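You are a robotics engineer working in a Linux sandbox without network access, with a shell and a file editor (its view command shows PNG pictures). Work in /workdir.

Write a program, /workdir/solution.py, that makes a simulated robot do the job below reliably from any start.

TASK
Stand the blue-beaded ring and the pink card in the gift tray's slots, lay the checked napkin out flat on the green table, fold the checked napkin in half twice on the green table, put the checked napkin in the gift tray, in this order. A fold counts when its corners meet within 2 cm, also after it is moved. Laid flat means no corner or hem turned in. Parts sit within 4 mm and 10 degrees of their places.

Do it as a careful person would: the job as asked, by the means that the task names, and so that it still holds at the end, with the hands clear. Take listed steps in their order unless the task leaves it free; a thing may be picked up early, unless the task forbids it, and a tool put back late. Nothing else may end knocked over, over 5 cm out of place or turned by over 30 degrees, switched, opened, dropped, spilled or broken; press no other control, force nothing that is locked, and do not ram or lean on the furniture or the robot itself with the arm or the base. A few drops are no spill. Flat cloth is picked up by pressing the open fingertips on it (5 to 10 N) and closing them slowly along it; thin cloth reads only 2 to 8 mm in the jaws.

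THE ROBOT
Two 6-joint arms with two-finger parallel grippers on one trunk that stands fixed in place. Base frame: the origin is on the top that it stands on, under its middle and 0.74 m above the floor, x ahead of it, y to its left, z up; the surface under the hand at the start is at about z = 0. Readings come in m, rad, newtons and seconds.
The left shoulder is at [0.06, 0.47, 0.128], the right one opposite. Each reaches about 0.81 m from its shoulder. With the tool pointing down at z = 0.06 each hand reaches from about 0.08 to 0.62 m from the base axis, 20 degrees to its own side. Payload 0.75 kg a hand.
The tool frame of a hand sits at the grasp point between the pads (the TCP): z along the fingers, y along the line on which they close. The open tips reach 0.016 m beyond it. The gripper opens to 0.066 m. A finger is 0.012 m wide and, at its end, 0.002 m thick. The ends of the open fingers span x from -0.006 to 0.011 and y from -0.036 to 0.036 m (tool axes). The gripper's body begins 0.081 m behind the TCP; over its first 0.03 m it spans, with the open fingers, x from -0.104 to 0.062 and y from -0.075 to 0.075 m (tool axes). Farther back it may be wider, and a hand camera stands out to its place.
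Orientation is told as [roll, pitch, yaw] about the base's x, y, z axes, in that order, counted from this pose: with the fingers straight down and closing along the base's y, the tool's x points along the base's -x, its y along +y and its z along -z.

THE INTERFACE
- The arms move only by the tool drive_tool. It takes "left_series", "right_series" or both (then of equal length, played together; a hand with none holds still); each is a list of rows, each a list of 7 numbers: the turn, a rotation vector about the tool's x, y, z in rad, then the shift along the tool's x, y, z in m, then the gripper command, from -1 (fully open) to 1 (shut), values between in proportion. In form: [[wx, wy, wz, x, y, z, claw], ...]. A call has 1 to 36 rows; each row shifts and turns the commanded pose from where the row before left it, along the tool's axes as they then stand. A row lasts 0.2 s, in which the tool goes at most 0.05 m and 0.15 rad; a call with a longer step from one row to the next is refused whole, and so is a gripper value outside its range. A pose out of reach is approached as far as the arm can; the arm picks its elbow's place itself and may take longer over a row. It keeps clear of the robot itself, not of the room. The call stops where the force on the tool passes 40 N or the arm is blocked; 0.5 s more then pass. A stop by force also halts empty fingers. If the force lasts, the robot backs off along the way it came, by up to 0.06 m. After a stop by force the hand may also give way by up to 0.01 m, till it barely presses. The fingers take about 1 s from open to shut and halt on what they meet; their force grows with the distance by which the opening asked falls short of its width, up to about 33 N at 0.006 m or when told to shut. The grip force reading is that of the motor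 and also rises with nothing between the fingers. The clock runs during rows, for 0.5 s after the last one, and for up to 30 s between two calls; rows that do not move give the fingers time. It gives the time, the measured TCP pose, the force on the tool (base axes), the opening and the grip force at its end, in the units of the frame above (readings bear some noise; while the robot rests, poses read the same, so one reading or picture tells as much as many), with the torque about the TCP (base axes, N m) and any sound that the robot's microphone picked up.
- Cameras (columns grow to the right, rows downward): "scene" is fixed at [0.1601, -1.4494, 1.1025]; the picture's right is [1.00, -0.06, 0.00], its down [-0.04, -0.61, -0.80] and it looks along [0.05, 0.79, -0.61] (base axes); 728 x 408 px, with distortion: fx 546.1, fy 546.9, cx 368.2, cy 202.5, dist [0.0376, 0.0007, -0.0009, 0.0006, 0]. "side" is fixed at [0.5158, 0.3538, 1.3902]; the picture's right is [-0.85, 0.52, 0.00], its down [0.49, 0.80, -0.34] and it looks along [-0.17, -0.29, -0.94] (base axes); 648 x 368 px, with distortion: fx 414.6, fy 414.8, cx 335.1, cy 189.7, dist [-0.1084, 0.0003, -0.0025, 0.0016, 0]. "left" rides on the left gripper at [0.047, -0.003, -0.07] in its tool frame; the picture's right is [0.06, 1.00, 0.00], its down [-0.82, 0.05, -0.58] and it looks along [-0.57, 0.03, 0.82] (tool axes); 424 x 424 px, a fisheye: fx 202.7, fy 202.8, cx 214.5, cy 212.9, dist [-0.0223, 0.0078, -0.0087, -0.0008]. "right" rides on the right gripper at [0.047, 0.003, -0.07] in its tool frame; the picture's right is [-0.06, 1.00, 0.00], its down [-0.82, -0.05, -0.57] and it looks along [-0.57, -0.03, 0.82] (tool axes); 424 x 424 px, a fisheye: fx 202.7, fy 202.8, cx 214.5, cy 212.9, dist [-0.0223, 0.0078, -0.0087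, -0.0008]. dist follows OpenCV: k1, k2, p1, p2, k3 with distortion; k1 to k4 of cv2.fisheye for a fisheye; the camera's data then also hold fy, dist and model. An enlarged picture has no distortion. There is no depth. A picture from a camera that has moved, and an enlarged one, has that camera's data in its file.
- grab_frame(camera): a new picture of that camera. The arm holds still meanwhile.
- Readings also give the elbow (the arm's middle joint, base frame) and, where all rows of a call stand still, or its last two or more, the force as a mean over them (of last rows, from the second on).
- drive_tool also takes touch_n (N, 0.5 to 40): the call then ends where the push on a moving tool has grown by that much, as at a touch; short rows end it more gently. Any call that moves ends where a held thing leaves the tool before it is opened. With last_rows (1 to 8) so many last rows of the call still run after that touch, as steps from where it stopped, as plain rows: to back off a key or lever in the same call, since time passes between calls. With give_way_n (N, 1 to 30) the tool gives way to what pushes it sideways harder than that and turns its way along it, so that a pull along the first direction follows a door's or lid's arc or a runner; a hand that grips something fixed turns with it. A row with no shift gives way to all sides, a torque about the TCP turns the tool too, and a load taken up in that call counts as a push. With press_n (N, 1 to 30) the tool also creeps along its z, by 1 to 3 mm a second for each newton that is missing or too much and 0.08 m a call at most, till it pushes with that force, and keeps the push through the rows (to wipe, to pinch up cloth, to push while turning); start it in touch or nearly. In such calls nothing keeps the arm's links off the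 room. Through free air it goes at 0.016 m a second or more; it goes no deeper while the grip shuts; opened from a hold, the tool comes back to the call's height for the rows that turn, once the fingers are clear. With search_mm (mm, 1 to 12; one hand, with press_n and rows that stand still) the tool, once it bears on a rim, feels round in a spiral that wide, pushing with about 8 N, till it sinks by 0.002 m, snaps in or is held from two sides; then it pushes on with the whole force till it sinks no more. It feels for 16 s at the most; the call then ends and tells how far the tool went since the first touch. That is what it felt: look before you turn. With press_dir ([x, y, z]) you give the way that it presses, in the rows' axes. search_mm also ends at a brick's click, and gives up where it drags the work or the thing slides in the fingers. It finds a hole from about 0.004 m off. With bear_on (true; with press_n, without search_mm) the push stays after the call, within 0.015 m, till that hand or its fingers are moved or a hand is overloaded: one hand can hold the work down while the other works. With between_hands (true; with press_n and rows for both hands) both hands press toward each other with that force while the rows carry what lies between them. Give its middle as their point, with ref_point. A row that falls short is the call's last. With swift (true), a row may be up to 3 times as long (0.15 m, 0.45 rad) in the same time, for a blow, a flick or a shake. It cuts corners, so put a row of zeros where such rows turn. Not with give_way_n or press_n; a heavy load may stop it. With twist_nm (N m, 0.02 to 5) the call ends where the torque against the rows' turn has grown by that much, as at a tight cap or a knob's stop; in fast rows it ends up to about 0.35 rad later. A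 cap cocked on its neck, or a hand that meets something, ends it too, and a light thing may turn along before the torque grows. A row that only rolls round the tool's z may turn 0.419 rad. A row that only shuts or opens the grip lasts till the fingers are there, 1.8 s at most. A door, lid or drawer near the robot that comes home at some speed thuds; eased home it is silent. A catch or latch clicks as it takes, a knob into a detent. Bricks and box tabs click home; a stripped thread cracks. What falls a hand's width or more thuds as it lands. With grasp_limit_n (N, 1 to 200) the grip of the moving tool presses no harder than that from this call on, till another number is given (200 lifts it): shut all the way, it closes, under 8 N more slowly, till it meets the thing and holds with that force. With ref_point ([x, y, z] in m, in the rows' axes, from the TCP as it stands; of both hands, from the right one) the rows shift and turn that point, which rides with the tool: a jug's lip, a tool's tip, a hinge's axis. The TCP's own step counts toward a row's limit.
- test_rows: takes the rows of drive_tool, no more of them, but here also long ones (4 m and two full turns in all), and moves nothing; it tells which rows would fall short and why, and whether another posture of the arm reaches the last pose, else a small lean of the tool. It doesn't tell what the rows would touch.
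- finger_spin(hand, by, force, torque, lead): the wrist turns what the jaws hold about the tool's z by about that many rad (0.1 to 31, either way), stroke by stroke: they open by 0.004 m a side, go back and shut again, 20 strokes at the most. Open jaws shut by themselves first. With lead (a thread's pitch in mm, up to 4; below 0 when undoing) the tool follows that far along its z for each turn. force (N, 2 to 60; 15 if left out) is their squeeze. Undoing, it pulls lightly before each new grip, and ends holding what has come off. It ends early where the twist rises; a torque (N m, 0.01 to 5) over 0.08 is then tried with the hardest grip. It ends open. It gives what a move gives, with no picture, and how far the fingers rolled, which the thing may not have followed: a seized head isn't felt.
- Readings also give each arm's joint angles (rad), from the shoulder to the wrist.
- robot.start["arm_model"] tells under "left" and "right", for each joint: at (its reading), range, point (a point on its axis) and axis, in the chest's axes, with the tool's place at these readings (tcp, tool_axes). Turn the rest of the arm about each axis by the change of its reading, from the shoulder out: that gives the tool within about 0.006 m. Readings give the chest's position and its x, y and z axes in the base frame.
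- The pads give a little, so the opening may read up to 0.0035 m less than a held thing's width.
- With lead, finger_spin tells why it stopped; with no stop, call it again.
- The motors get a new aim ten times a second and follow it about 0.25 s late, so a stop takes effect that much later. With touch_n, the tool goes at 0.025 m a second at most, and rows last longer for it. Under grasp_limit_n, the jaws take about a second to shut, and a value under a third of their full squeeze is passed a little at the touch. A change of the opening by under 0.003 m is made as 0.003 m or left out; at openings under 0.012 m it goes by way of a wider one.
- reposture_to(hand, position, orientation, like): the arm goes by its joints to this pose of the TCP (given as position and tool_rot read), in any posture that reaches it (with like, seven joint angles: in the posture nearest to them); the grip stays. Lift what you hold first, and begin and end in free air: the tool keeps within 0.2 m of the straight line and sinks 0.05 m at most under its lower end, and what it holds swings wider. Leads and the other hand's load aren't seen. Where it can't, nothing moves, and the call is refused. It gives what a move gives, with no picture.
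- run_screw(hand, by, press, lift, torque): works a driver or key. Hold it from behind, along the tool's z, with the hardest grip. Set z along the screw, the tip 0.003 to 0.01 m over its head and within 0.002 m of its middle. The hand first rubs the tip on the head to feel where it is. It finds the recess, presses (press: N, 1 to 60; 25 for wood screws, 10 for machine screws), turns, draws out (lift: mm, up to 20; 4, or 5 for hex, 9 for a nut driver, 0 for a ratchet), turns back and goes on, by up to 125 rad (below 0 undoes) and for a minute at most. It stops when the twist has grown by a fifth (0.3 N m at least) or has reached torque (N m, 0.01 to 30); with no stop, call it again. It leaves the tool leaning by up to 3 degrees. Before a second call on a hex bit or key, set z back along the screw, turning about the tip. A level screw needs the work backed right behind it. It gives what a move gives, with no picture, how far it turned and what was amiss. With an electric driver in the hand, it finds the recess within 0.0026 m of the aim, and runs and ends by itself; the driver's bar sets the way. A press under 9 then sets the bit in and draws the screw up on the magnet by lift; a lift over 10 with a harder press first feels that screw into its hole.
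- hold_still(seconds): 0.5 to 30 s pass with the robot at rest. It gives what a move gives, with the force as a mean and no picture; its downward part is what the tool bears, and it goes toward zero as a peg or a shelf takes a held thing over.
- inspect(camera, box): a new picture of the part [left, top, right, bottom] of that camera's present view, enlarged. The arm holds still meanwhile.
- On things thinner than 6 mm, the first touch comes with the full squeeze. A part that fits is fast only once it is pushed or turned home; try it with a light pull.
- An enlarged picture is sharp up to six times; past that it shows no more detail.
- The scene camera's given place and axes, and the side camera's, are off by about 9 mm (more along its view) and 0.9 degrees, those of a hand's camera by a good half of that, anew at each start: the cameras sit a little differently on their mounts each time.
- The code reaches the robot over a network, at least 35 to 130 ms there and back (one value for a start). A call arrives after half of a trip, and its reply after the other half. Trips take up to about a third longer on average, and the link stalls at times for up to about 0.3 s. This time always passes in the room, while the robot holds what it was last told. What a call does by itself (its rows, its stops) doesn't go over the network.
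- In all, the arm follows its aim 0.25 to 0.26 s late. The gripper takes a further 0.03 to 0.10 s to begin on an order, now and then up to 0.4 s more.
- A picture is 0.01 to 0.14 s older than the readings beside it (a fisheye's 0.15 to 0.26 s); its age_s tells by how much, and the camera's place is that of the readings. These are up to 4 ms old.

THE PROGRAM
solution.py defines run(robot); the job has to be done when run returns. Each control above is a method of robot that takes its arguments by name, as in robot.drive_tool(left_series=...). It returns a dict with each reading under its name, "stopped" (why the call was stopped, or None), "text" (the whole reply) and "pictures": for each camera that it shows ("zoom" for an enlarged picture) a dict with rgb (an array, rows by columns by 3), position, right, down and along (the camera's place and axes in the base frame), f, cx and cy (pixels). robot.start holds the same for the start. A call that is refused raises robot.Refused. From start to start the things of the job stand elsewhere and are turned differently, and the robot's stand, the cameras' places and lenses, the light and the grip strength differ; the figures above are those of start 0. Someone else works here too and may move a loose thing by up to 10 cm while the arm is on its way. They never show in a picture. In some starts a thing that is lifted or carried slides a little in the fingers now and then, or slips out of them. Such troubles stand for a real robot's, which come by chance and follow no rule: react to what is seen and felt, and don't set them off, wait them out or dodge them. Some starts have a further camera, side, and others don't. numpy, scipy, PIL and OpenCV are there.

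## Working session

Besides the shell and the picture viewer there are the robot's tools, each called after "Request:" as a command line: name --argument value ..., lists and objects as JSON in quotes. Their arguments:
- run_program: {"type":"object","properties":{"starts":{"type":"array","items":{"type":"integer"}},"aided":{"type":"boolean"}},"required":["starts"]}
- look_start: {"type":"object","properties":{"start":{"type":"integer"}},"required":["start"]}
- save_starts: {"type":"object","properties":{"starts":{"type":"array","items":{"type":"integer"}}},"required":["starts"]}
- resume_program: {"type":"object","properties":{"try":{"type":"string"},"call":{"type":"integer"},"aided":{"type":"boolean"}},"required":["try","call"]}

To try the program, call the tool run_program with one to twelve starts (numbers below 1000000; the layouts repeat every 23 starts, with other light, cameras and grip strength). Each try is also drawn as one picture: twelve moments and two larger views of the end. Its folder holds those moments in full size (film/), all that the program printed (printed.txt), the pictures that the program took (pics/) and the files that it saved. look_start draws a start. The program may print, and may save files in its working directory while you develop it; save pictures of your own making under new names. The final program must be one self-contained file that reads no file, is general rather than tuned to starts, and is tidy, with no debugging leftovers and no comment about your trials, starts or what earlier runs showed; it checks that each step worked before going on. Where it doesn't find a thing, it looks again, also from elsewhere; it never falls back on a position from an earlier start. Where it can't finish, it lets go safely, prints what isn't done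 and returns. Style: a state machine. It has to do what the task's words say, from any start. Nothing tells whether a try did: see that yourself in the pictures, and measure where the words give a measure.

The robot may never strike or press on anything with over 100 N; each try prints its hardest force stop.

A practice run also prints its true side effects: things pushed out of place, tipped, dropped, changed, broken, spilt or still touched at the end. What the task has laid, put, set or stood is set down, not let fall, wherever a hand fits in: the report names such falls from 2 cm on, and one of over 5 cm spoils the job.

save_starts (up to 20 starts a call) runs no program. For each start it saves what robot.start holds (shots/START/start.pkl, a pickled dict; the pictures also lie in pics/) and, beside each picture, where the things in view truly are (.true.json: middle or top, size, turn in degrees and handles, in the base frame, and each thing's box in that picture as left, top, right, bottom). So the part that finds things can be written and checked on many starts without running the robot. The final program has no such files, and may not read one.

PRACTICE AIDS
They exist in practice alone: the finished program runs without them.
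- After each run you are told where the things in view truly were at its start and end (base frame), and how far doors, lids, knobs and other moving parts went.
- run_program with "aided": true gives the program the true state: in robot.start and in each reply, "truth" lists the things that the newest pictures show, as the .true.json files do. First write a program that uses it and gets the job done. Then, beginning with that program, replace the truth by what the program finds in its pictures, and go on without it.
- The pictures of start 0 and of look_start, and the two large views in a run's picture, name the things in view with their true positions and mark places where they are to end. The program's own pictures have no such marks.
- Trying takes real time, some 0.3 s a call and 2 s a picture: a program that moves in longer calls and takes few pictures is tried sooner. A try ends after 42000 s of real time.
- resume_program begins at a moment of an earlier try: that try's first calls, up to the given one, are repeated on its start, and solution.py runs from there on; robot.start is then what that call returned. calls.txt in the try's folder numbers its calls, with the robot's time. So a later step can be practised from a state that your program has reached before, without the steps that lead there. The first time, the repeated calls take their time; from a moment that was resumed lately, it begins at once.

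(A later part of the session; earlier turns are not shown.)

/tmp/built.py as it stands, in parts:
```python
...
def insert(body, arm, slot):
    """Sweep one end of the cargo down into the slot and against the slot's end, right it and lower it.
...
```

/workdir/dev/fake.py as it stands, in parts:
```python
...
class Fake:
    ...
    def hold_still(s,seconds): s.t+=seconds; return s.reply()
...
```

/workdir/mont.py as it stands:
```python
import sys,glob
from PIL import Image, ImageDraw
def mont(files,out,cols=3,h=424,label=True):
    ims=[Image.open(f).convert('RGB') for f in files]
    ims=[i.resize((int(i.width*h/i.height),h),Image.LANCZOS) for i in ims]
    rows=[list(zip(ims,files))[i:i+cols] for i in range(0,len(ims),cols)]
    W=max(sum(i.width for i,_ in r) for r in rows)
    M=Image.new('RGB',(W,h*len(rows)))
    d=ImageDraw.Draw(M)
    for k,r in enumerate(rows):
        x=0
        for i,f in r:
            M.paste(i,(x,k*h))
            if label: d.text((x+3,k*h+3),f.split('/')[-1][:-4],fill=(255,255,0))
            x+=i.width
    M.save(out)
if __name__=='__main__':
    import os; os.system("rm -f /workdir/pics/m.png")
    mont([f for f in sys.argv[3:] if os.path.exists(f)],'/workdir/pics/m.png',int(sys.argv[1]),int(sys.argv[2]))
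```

```bash
cd /workdir; ls runs/099_start98/v | tr '\n' ' '; grep -A14 "== second_fold" runs/099_start98/out.txt | cut -c1-200;  grep -A10 "== second_fold" runs/099_start95/out.txt | cut -c1-200; python mont.py 4 400 runs/099_start98/v/*{clasped,208_miss,212_miss,turned}*.png runs/099_start95/v/*{clasped,133_miss,turned,138_miss}*.png runs/099_start95/v/176_top.png runs/099_start83/v/177_top.png
```

```text
029_top.pkl 029_top.png 046_top.pkl 046_top.png 066_top.pkl 066_top.png 083_top.pkl 083_top.png 102_top.pkl 102_top.png 109_stroked_left.png 113_top.pkl 113_top.png 120_stroked_right.png 124_top.pkl 124_top.png 131_shut_left.png 133_landed_left.png 137_stroked_left.png 141_top.pkl 141_top.png 148_stroked_right.png 152_top.pkl 152_top.png 158_stroked_left.png 162_top.pkl 162_top.png 178_top.pkl 178_top.png 188_top.pkl 188_top.png 198_top.pkl 198_top.png 206_clasped_scene.png 208_miss.png 210_miss.png 212_miss.png 214_turned_scene.png 217_left_scene.png 218_miss.png 224_top.pkl 224_top.png 236_top.pkl 236_top.png 251_clasped_scene.png 260_top.pkl 260_top.png [real 1468] 195 t391 == second_fold
 198 NAP area 0.0557 dev 18 sides [187 337 167 290] folds (None, 1) | open 0.49 top 14 pairs 6 11 [ -95 -255    0] [-100 -247   -5] [ 241 -190    4] [ 237 -186    2] cuts [6 5 4 2]
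  page 0.1 1 0.1 0.0217
 201 cloth before [-128 -185    6] 0.0659 | [-100 -247   -5] [ -95 -255    0] [ 241 -190    4] [ 237 -186    2]
 202 cloth under [ -81 -176    8] 0.0659 | [-100 -247   -6] [ -95 -255    0] [ 241 -190    4] [ 237 -186    2]
 203 cloth in [ -76 -172   40] 0.0659 | [-102 -234   -2] [ -97 -243   -3] [ 241 -190    4] [ 238 -186    2]
 206 cloth clasped [ -65 -169   36] 0.0023 | [ -96 -227   20] [ -93 -233   11] [ 241 -190    4] [ 238 -186    2]
 208 MISS [9 6] askew 10 plain 0.48 1.00 hand [-28 -70] | [-19  -6] z34 [7 4] z5 [ 5 -1] z3 [-30 -37] z2
 210 MISS [5 5] askew 7 plain 0.38 0.99 hand [-38 -74] | [-17 -10] z24 [6 3] z5 [ 4 -1] z3 [-39 -55] z2
 212 MISS [ 6 -9] askew -20 plain 0.19 0.98 hand [-42 -79] | [-19 -15] z20 [6 4] z4 [-51 -64] z2 [4 0] z2
 214 cloth turned [ 178 -127   14] 0.0023 | [ 217 -178   10] [ 175 -134    2] [ 248 -192    4] [ 244 -188    2]
 217 cloth left [ 211 -127   60] 0.0195 | [ 219 -175    3] [ 174 -134    2] [ 247 -192    5] [ 244 -188    3]
 218 MISS [-3 10] askew 12 plain 0.26 1.00 hand [-15 -64] | [9 6] z5 [-16 -16] z3 [6 1] z3 [-53 -64] z2
[real 1898] 218 t441 == inspect_napkin
 224 NAP area 0.0311 dev 4 sides [177 180 174 174] folds (2, None) | open 0.26 top 36 cuts [5 6 4 1]
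[real 883] 120 t243 == second_fold
 123 NAP area 0.0547 dev 11 sides [187 335 162 296] folds (None, 1) | open 0.49 top 16 pairs 3 4 [ -95 -252   -1] [ -93 -249   -2] [ 242 -181    3] [ 241 -179    1] cuts [6 5 5 1]
  page 0.1 1 0.1 0.0196
 126 cloth before [-116 -192    7] 0.0660 | [ -93 -249   -2] [ -95 -252   -1] [ 242 -181    3] [ 241 -179    1]
 127 cloth under [ -71 -180    8] 0.0660 | [ -93 -249   -2] [ -95 -252   -1] [ 242 -181    3] [ 241 -179    1]
 128 cloth in [ -70 -179   34] 0.0660 | [ -94 -248    0] [ -96 -251    0] [ 242 -181    3] [ 241 -179    1]
 131 cloth clasped [ -52 -175   36] 0.0020 | [ -88 -231   18] [ -88 -233   17] [ 242 -181    3] [ 241 -179    1]
 133 MISS [ 1 -3] askew 0 plain 0.36 1.00 hand [-24 -67] | [-11  -7] z26 [-8 -2] z18 [-4  1] z3 [-4 -1] z1
 134 cloth turned [ 209 -119   12] 0.0022 | [ 236 -174   26] [ 239 -178   19] [ 244 -181    3] [ 243 -179    1]
 137 cloth left [ 242 -117   62] 0.0198 | [ 238 -177    6] [ 242 -179    6] [ 244 -180    3] [ 243 -178    1]
 138 MISS [-1 -3] askew -1 plain 0.36 1.00 hand [  8 -61] | [-9 -4] z6 [-5 -1] z6 [-3  0] z3 [-4 -2] z1
```

View /workdir/pics/m.png

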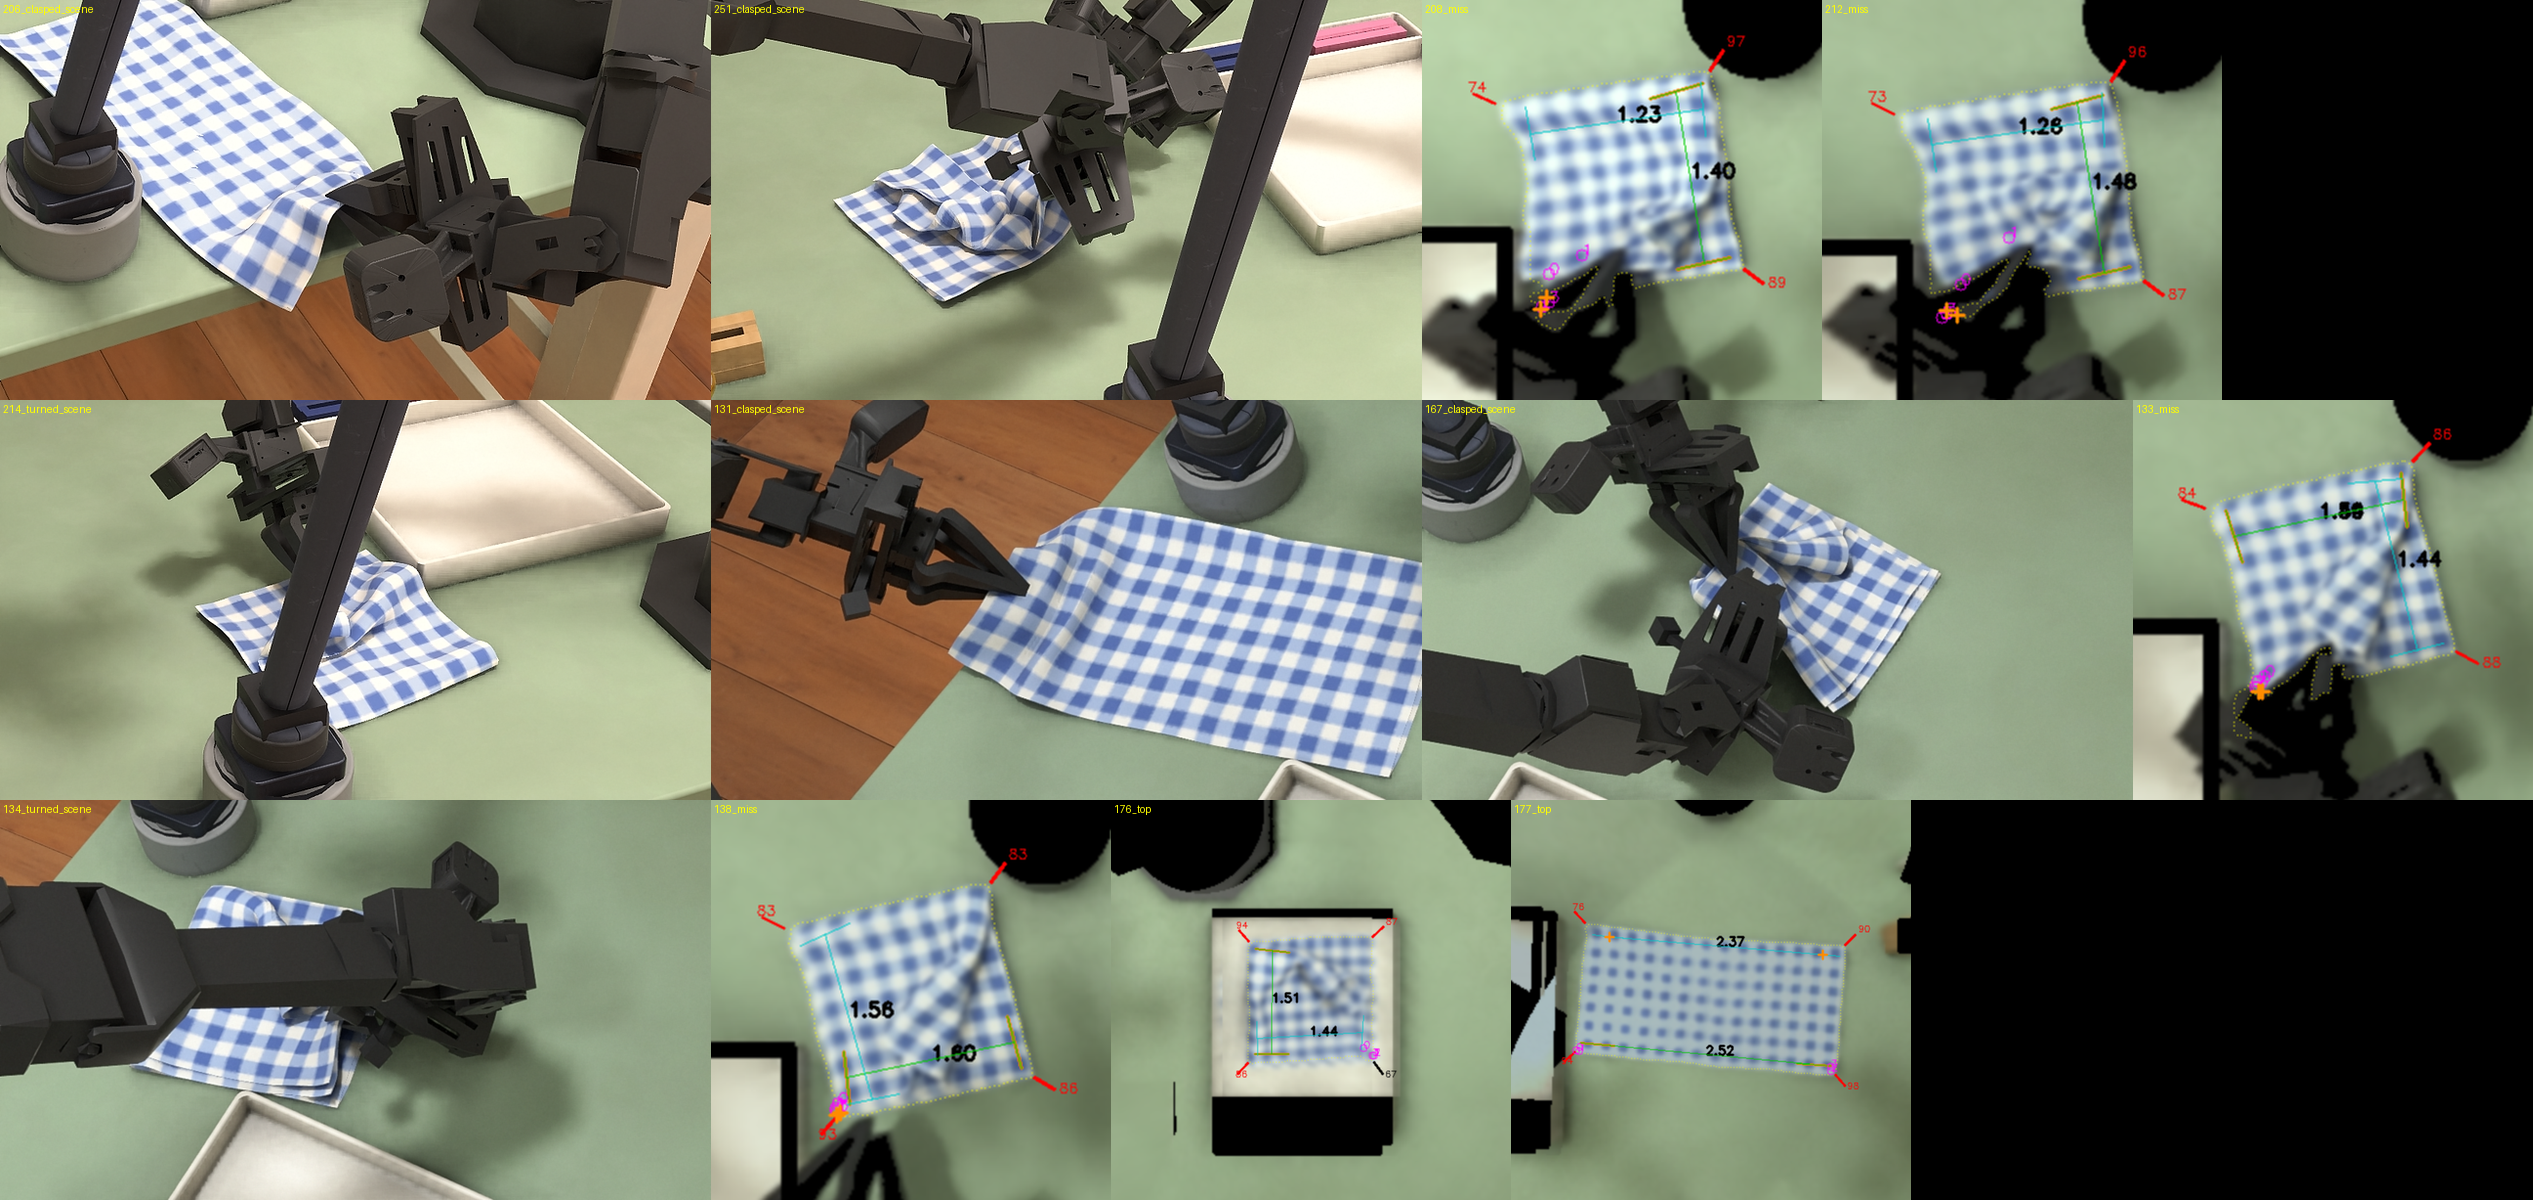

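```bash
cd /workdir; for b in 072 076 086; do echo "== $b"; awk '/^def fold_second/,/^def folds_of/' bak/src_$b/g_cloth.py | head -42; done; grep -H "NAP.*worst" runs/0[3-8]*/out.txt | sed 's/runs\///; s/\/out.txt//; s/area [0-9.]* //; s/| open [0-9.]* //; s/sides \[[^]]*\]//; s/cuts.*//' | cut -c1-140 | head -40
```

```text
== 072
def fold_second(body, edge, spine):
    """Fold the halved napkin by the middles of its open edge, on the left, and of its spine.

    A pinch from above takes only the upper layer of an open edge. So the right hand first pushes both
    layers up into a ridge, and the left hand clasps that. The last fold comes to face the robot."""
    left, right, inward = body.left, body.right, unit(spine - edge)
    edge, spine = edge + V['bias2'] * X, spine + V['bias2'] * X
    clasp, ridge, far = (Pose(at_height(point + inset * inward, z), attitude(bearing(inward), lean)) for point, inset, z, lean in (
        (edge, 0.014, V['clasp_z'], 0.72), (edge, 0.06, TOUCH + 0.002, -0.55), (spine, -0.014, TOUCH + 0.002, -0.3)))
    choices = {arm: body.ranked(arm, [pose]) for arm, pose in ((left, clasp), (right, far))}
    if not all(choices.values()):
        raise NoWay("the napkin can't be folded where it lies")
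    lay = Lay(body, {arm: found[0] for arm, found in choices.items()}, (edge + spine) / 2, wrap(-np.pi / 2 - bearing(inward)),
              np.array([0.25, 0.0, 0.004]), 0.146, -0.22 * X)
    ready = shifted(clasp, -0.04 * inward)
    approach(body, {left: ready, right: ridge}, 0.064)
    body.move({left: ready, right: shifted(ridge, 0.025 * Z)}, step=0.025, widths={left: V['clasp_w']}, rest=1)
    press(body, {right: ridge}, 12)
    body.grip({right: V['ridge']}, pace=0.006)
    LOG('cloth', 'ridge')
    body.move({left: clasp}, step=0.008, rest=1)
    body.grip({left: 0.0}, pace=0.01)
    LOG('cloth', 'clasped')
    right.push = np.zeros(3)
    body.follow({right: [shifted(ridge, 0.025 * Z), shifted(far, 0.025 * Z)]}, step=0.02, widths={right: DEEP_BITE})
    press(body, {right: far}, 4)
    body.grip({right: 0.0}, pace=0.006)
    LOG('shut', [right])
    lift(body, body.arms, 0.014)
    LOG('cloth', 'both')
    lay_fold(body, lay, V['stroke2'])


def rolled(way, roll, skew, sense):
    """Tool axes whose jaws close in the upright plane of a way; the fingers lean along it by roll, to its right by skew."""
    return rot(-roll * np.cross(Z, way)) @ rot(-skew * way) @ attitude(bearing(way) + sense * np.pi / 2)


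def page_path(corner, goal, spine, skew, sense, last):
    """Poses of a hand that sweeps one finger under a hem from the spine's end, clasps the hem near its open
    corner, and turns that over onto a goal."""
    way, inward, length, width = unit(goal - corner), unit(spine - corner), norm(goal - corner), norm(spine - corner)
== 076
def fold_second(body, corners, facing):
    """Turn one end of the halved napkin, whose open edge faces a way, over onto the other one."""
    left, right, way = body.left, body.right, np.cross(facing, Z)
    corner, goal, spine = (corners[np.argmax(corners @ toward)] for toward in (facing - way, facing + way, -facing - way))
    path, pose = plan_page(body, corner, goal, spine)
    clasp_hem(body, path, pose, unit(spine - corner))
    body.travel({right: right.parked})
    body.follow({left: path[5:]}, step=0.015, free=False)
    LOG('cloth', 'turned')
    body.grip({left: OPEN}, pace=0.01)
    withdraw(body, [left])


def folds_of(quad):
== 086
def fold_second(body, corners, facing):
    """Fold the halved napkin, whose open edge faces a way."""
    page = Page(body, corners, facing)
    LOG('page', [[(round(float(np.arcsin(p.R[:, 2] @ page.way)), 1), round(float(p.R[:, 2] @ facing), 1)) for p in map(a.pose_at, page.turn[a][::5])] for a in body.arms])
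    page.raise_spine()
    page.clasp_hem()
    page.turn_over()


def folds_of(quad):
059_start6: 168 NAP dev 7  folds (2, None) top 24 worst 23 [386  91   6] [365  87   1] [382  85   1] [388  90   1]
059_start6: 179 NAP dev 7  folds (2, None) top 27 worst 22 [225  54   4] [227  34   1] [230  50   1] [226  56   1]
059_start6: 201 NAP dev 6  folds (None, 2) top 39 worst 16 [ 217 -244    9] [ 222 -231    7] [ 223 -231    6] [ 220 -247    6]
062_start49: 287 NAP dev 4  folds (None, None) top 21 worst 57 [352 109   4] [393  70   4] [392  83   1] [383  82   1] 
062_start55: 315 NAP dev 3  folds (None, None) top 21 worst 56 [372  67   5] [367  94   4] [396  46   1] [390  58   1] 
062_start55: 332 NAP dev 3  folds (None, None) top 21 worst 58 [357  75  15] [362 109   4] [392  60   1] [389  71   1] 
062_start55: 507 NAP dev 3  folds (None, None) top 20 worst 47 [357 106  10] [399  86   6] [393  78   1] [388  79   1] 
074_start6: 167 NAP dev 2  folds 2 top 18 worst 11 [ 291 -162    3] [ 289 -158    2] [ 293 -156    2] [ 291 -151    1] 
075_start6: 166 NAP dev 2  folds 2 top 33 worst 17 [ 272 -162    7] [ 277 -165    3] [ 279 -168    1] [ 282 -174    1] 
076_start6: 179 NAP dev 2  folds 2 top 18 worst 11 [207 -91   3] [210 -88   2] [213 -91   2] [217 -87   1] 
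076_start6: 191 NAP dev 2  folds 2 top 18 worst 11 [216  42   3] [220  40   2] [218  36   2] [223  34   1] 
076_start6: 211 NAP dev 3  folds 2 top 23 worst 12 [ 220 -249    9] [ 222 -244    8] [ 221 -238    7] [ 225 -239    6] 
077_start58: 359 NAP dev 7  folds (None, None) top 38 worst 41 [ 265 -129   14] [ 257 -140   11] [ 274 -118    1] [ 296 -133    1] 
077_start58: 377 NAP dev 8  folds (None, None) top 34 worst 40 [ 252 -111   14] [ 240 -123   12] [ 259 -104    1] [ 278 -122    1] 
077_start61: 321 NAP dev 2  folds (2, None) top 33 worst 28 [ 262 -129    7] [ 261 -134    2] [ 283 -147    1] [ 275 -146    1] 
077_start61: 333 NAP dev 3  folds (2, None) top 30 worst 30 [238 -97   7] [ 235 -102    1] [ 242 -126    1] [ 238 -120    1] 
077_start61: 345 NAP dev 2  folds (2, None) top 32 worst 35 [223 -79   4] [223 -89   1] [ 225 -114    1] [ 222 -107    1] 
077_start61: 357 NAP dev 3  folds (2, None) top 32 worst 38 [217 -63   4] [216 -77   1] [ 215 -101    1] [213 -94   1] 
077_start61: 369 NAP dev 3  folds (2, None) top 34 worst 37 [213 -27   5] [206 -38   1] [194 -59   1] [195 -52   1] 
077_start61: 380 NAP dev 3  folds (2, None) top 33 worst 36 [216 -20   5] [209 -30   1] [195 -49   1] [197 -43   1] 
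077_start61: 392 NAP dev 3  folds (2, None) top 35 worst 37 [217 -10   3] [210 -18   1] [193 -38   1] [196 -31   1] 
077_start61: 404 NAP dev 3  folds (2, None) top 33 worst 40 [222   1   2] [211  -8   1] [193 -26   1] [196 -20   1] 
077_start61: 416 NAP dev 3  folds (2, None) top 32 worst 39 [222   2   2] [212  -7   1] [193 -24   1] [196 -18   1] 
077_start61: 428 NAP dev 4  folds (2, None) top 31 worst 40 [224   4   2] [213  -4   1] [193 -22   1] [197 -16   1] 
077_start61: 440 NAP dev 4  folds (2, None) top 32 worst 41 [226   8   2] [214   0   1] [194 -18   1] [197 -12   1] 
077_start61: 451 NAP dev 4  folds (2, None) top 32 worst 40 [228  12   2] [217   5   1] [196 -12   1] [199  -7   1] 
077_start61: 463 NAP dev 4  folds (2, None) top 33 worst 40 [229  12   2] [217   6   1] [196 -11   1] [199  -6   1] 
077_start61: 475 NAP dev 5  folds (None, None) top 33 worst 42 [231  16   2] [219  10   1] [197  -8   1] [201  -2   1] 
077_start61: 491 NAP dev 4  folds (None, None) top 39 worst 36 [254  22   3] [243  17   2] [221   7   1] [224  10   1] 
079_start61: 325 NAP dev 3  folds 2 top 26 worst 37 [559 -81   6] [ 554 -118    5] [ 570 -109    5] [ 556 -115    3] 
080_start61: 325 NAP dev 4  folds 2 top 24 worst 11 [ 562 -114    9] [ 571 -112    7] [ 565 -109    6] [ 566 -107    2] 
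081_start61: 325 NAP dev 8  folds None top 20 worst 58 [ 498 -131    8] [ 547 -124    6] [ 493 -134    5] [ 550 -122    3] 
084_start61: 320 NAP dev 2  folds None top 23 worst 34 [570 -98   8] [ 575 -102    4] [ 542 -110    2] [ 545 -107    1] 
087_start61: 326 NAP dev 1  folds 2 top 25 worst 17 [ 540 -107    6] [533 -98   5] [ 543 -106    3] [ 533 -115    2] 
087_start61: 337 NAP dev 2  folds 2 top 25 worst 18 [384  53   6] [374  47   5] [383  56   3] [391  44   2] 
088_start61: 323 NAP dev 1  folds 2 top 17 worst 14 [ 540 -108    8] [ 553 -114    6] [ 542 -111    5] [ 553 -112    3] 
088_start61: 334 NAP dev 3  folds 2 top 18 worst 16 [384  99   9] [392 110   6] [388  99   6] [390 112   3] 
088_start61: 364 NAP dev 6  folds None top 25 worst 27 [ 391 -231   14] [ 389 -226   11] [ 393 -253   10] [ 394 -251    8] 
089_start61: 323 NAP dev 1  folds 2 top 18 worst 15 [ 550 -115   18] [ 553 -112    8] [ 552 -115    6] [ 552 -113    3] 
089_start61: 334 NAP dev 2  folds 2 top 19 worst 16 [387 109  19] [385 113   9] [388 112   6] [386 112   3] 
```

```bash
cd /workdir; grep -h "page" runs/09[345]_start{61,84}/out.txt 2>/dev/null; python mont.py 4 400 runs/093_start61/v/*{turned,333_top}*.png runs/095_start84/v/*{clasped,turned,164_top}*.png runs/090_start73/v/315_top.png runs/090_start72/v/448_top.png runs/089_start61/v/323_top.png
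```

```text
  page 0.1 1 0.1 0.0169
  page 0.1 1 0.1 0.0196
  page 0.1 1 0.1 0.0222
```

View /workdir/pics/m.png

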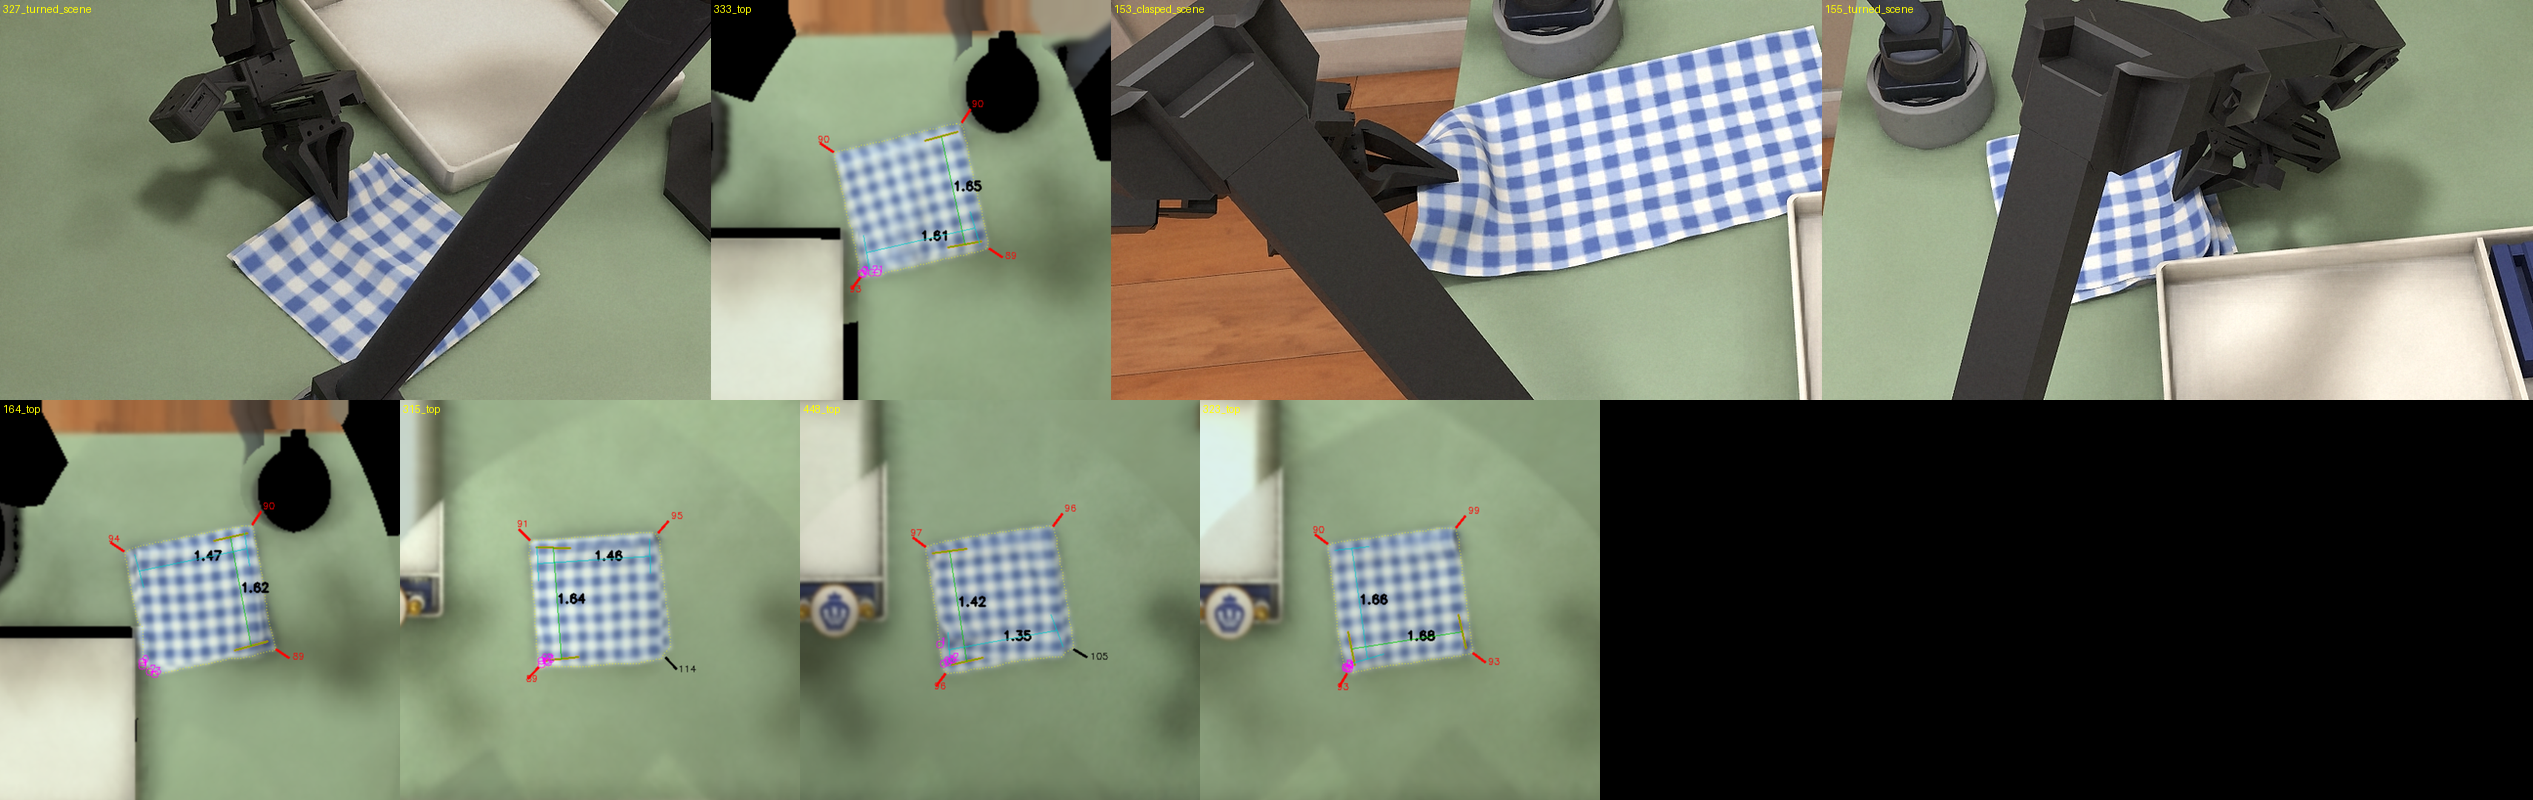

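```bash
cd /workdir; cat > solution.py <<'E'
import sys; sys.path.insert(0,'/workdir/dev')
import time
def run(robot):
    t=time.time(); robot.hold_still(seconds=4); print(time.strftime('%H:%M:%S',time.gmtime(t)),time.time()-t)
    open('/tmp/par.txt','a').write('%s %s\n'%(time.strftime('%H:%M:%S',time.gmtime(t)),time.time()-t))
E
rm -f /tmp/par.txt
```

```text
(no output)
```

Request:
resume_program --try "099_start95" --call 1 --aided true

```text
start 95: the program ran to its end; ended at 5 s after 1 calls; force stops 0; side effects: none; picture: runs/100_start95/film.png
truly, at the start (base frame, m): blue-beaded ring middle [0.13, 0.253, 0.038], turned 119.0 degrees; pink card middle [0.211, 0.435, 0.038], turned -80.0 degrees; checked napkin middle [0.406, 0.308, 0.025], its own corners [[0.299, 0.316, 0.018], [0.372, 0.226, 0.001], [0.402, 0.239, 0.015], [0.446, 0.439, 0.005]], 20% lying open; green table top [0.33, 0.005, 0.0], turned -90.0 degrees; gift tray top [0.305, -0.33, 0.005], turned -90.0 degrees; gift tray middle [0.33, -0.33, 0.016], turned -90.0 degrees; ring block middle [0.21, 0.275, 0.015], turned -90.0 degrees; card stand middle [0.212, 0.435, 0.013], turned -80.0 degrees; fretwork pane middle [0.142, -0.7, 0.053], turned 0.0 degrees; fretwork pane middle [0.142, -0.75, 0.053], turned 0.0 degrees; pink votive middle [0.28, -0.85, 0.03], turned -90.0 degrees; pane block middle [0.142, -0.775, 0.013], turned -90.0 degrees; fretwork pane middle [0.142, -0.8, 0.053], turned 0.0 degrees
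truly, at the end (base frame, m): blue-beaded ring middle [0.13, 0.253, 0.038], turned 119.0 degrees; pink card middle [0.211, 0.435, 0.038], turned -80.0 degrees; checked napkin middle [0.406, 0.308, 0.025], its own corners [[0.299, 0.316, 0.018], [0.372, 0.226, 0.001], [0.402, 0.239, 0.015], [0.446, 0.439, 0.005]], 20% lying open; green table top [0.33, 0.005, 0.0], turned -90.0 degrees; gift tray top [0.305, -0.33, 0.005], turned -90.0 degrees; gift tray middle [0.33, -0.33, 0.016], turned -90.0 degrees; ring block middle [0.21, 0.275, 0.015], turned -90.0 degrees; card stand middle [0.212, 0.435, 0.013], turned -80.0 degrees; fretwork pane middle [0.142, -0.7, 0.053], turned 0.0 degrees; fretwork pane middle [0.142, -0.75, 0.053], turned 0.0 degrees; pink votive middle [0.28, -0.85, 0.03], turned -90.0 degrees; pane block middle [0.142, -0.775, 0.013], turned -90.0 degrees; fretwork pane middle [0.142, -0.8, 0.053], turned 0.0 degrees
20:44:48 10.926522254943848
```

Request:
resume_program --try "099_start98" --call 1 --aided true

```text
start 98: the program ran to its end; ended at 5 s after 1 calls; force stops 0; side effects: none; picture: runs/101_start98/film.png
truly, at the start (base frame, m): blue-beaded ring middle [0.127, 0.292, 0.038], turned 159.0 degrees; pink card middle [0.236, 0.428, 0.038], turned -68.0 degrees; checked napkin middle [0.408, 0.293, 0.024], its own corners [[0.302, 0.297, 0.009], [0.389, 0.221, 0.001], [0.391, 0.221, 0.019], [0.433, 0.418, 0.003]], 19% lying open; green table top [0.33, 0.005, 0.0], turned -90.0 degrees; gift tray top [0.305, -0.33, 0.005], turned -90.0 degrees; gift tray middle [0.33, -0.33, 0.016], turned -90.0 degrees; ring block middle [0.21, 0.275, 0.015], turned -90.0 degrees; card stand middle [0.237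, 0.429, 0.013], turned -68.0 degrees; fretwork pane middle [0.142, -0.7, 0.053], turned 0.0 degrees; fretwork pane middle [0.142, -0.75, 0.053], turned 0.0 degrees; pink votive middle [0.28, -0.85, 0.03], turned -90.0 degrees; pane block middle [0.142, -0.775, 0.013], turned -90.0 degrees; fretwork pane middle [0.142, -0.8, 0.053], turned 0.0 degrees
truly, at the end (base frame, m): blue-beaded ring middle [0.127, 0.292, 0.038], turned 159.0 degrees; pink card middle [0.236, 0.428, 0.038], turned -68.0 degrees; checked napkin middle [0.408, 0.293, 0.024], its own corners [[0.302, 0.297, 0.009], [0.389, 0.221, 0.001], [0.391, 0.221, 0.019], [0.433, 0.418, 0.003]], 19% lying open; green table top [0.33, 0.005, 0.0], turned -90.0 degrees; gift tray top [0.305, -0.33, 0.005], turned -90.0 degrees; gift tray middle [0.33, -0.33, 0.016], turned -90.0 degrees; ring block middle [0.21, 0.275, 0.015], turned -90.0 degrees; card stand middle [0.237, 0.429, 0.013], turned -68.0 degrees; fretwork pane middle [0.142, -0.7, 0.053], turned 0.0 degrees; fretwork pane middle [0.142, -0.75, 0.053], turned 0.0 degrees; pink votive middle [0.28, -0.85, 0.03], turned -90.0 degrees; pane block middle [0.142, -0.775, 0.013], turned -90.0 degrees; fretwork pane middle [0.142, -0.8, 0.053], turned 0.0 degrees
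20:45:43 8.253583192825317
```

```bash
cat /tmp/par.txt; cat /workdir/runs/10[01]_*/printed.txt
```

```text
20:44:48 10.929625988006592
20:45:43 8.25365138053894
20:44:48 10.926522254943848
20:45:43 8.253583192825317
```

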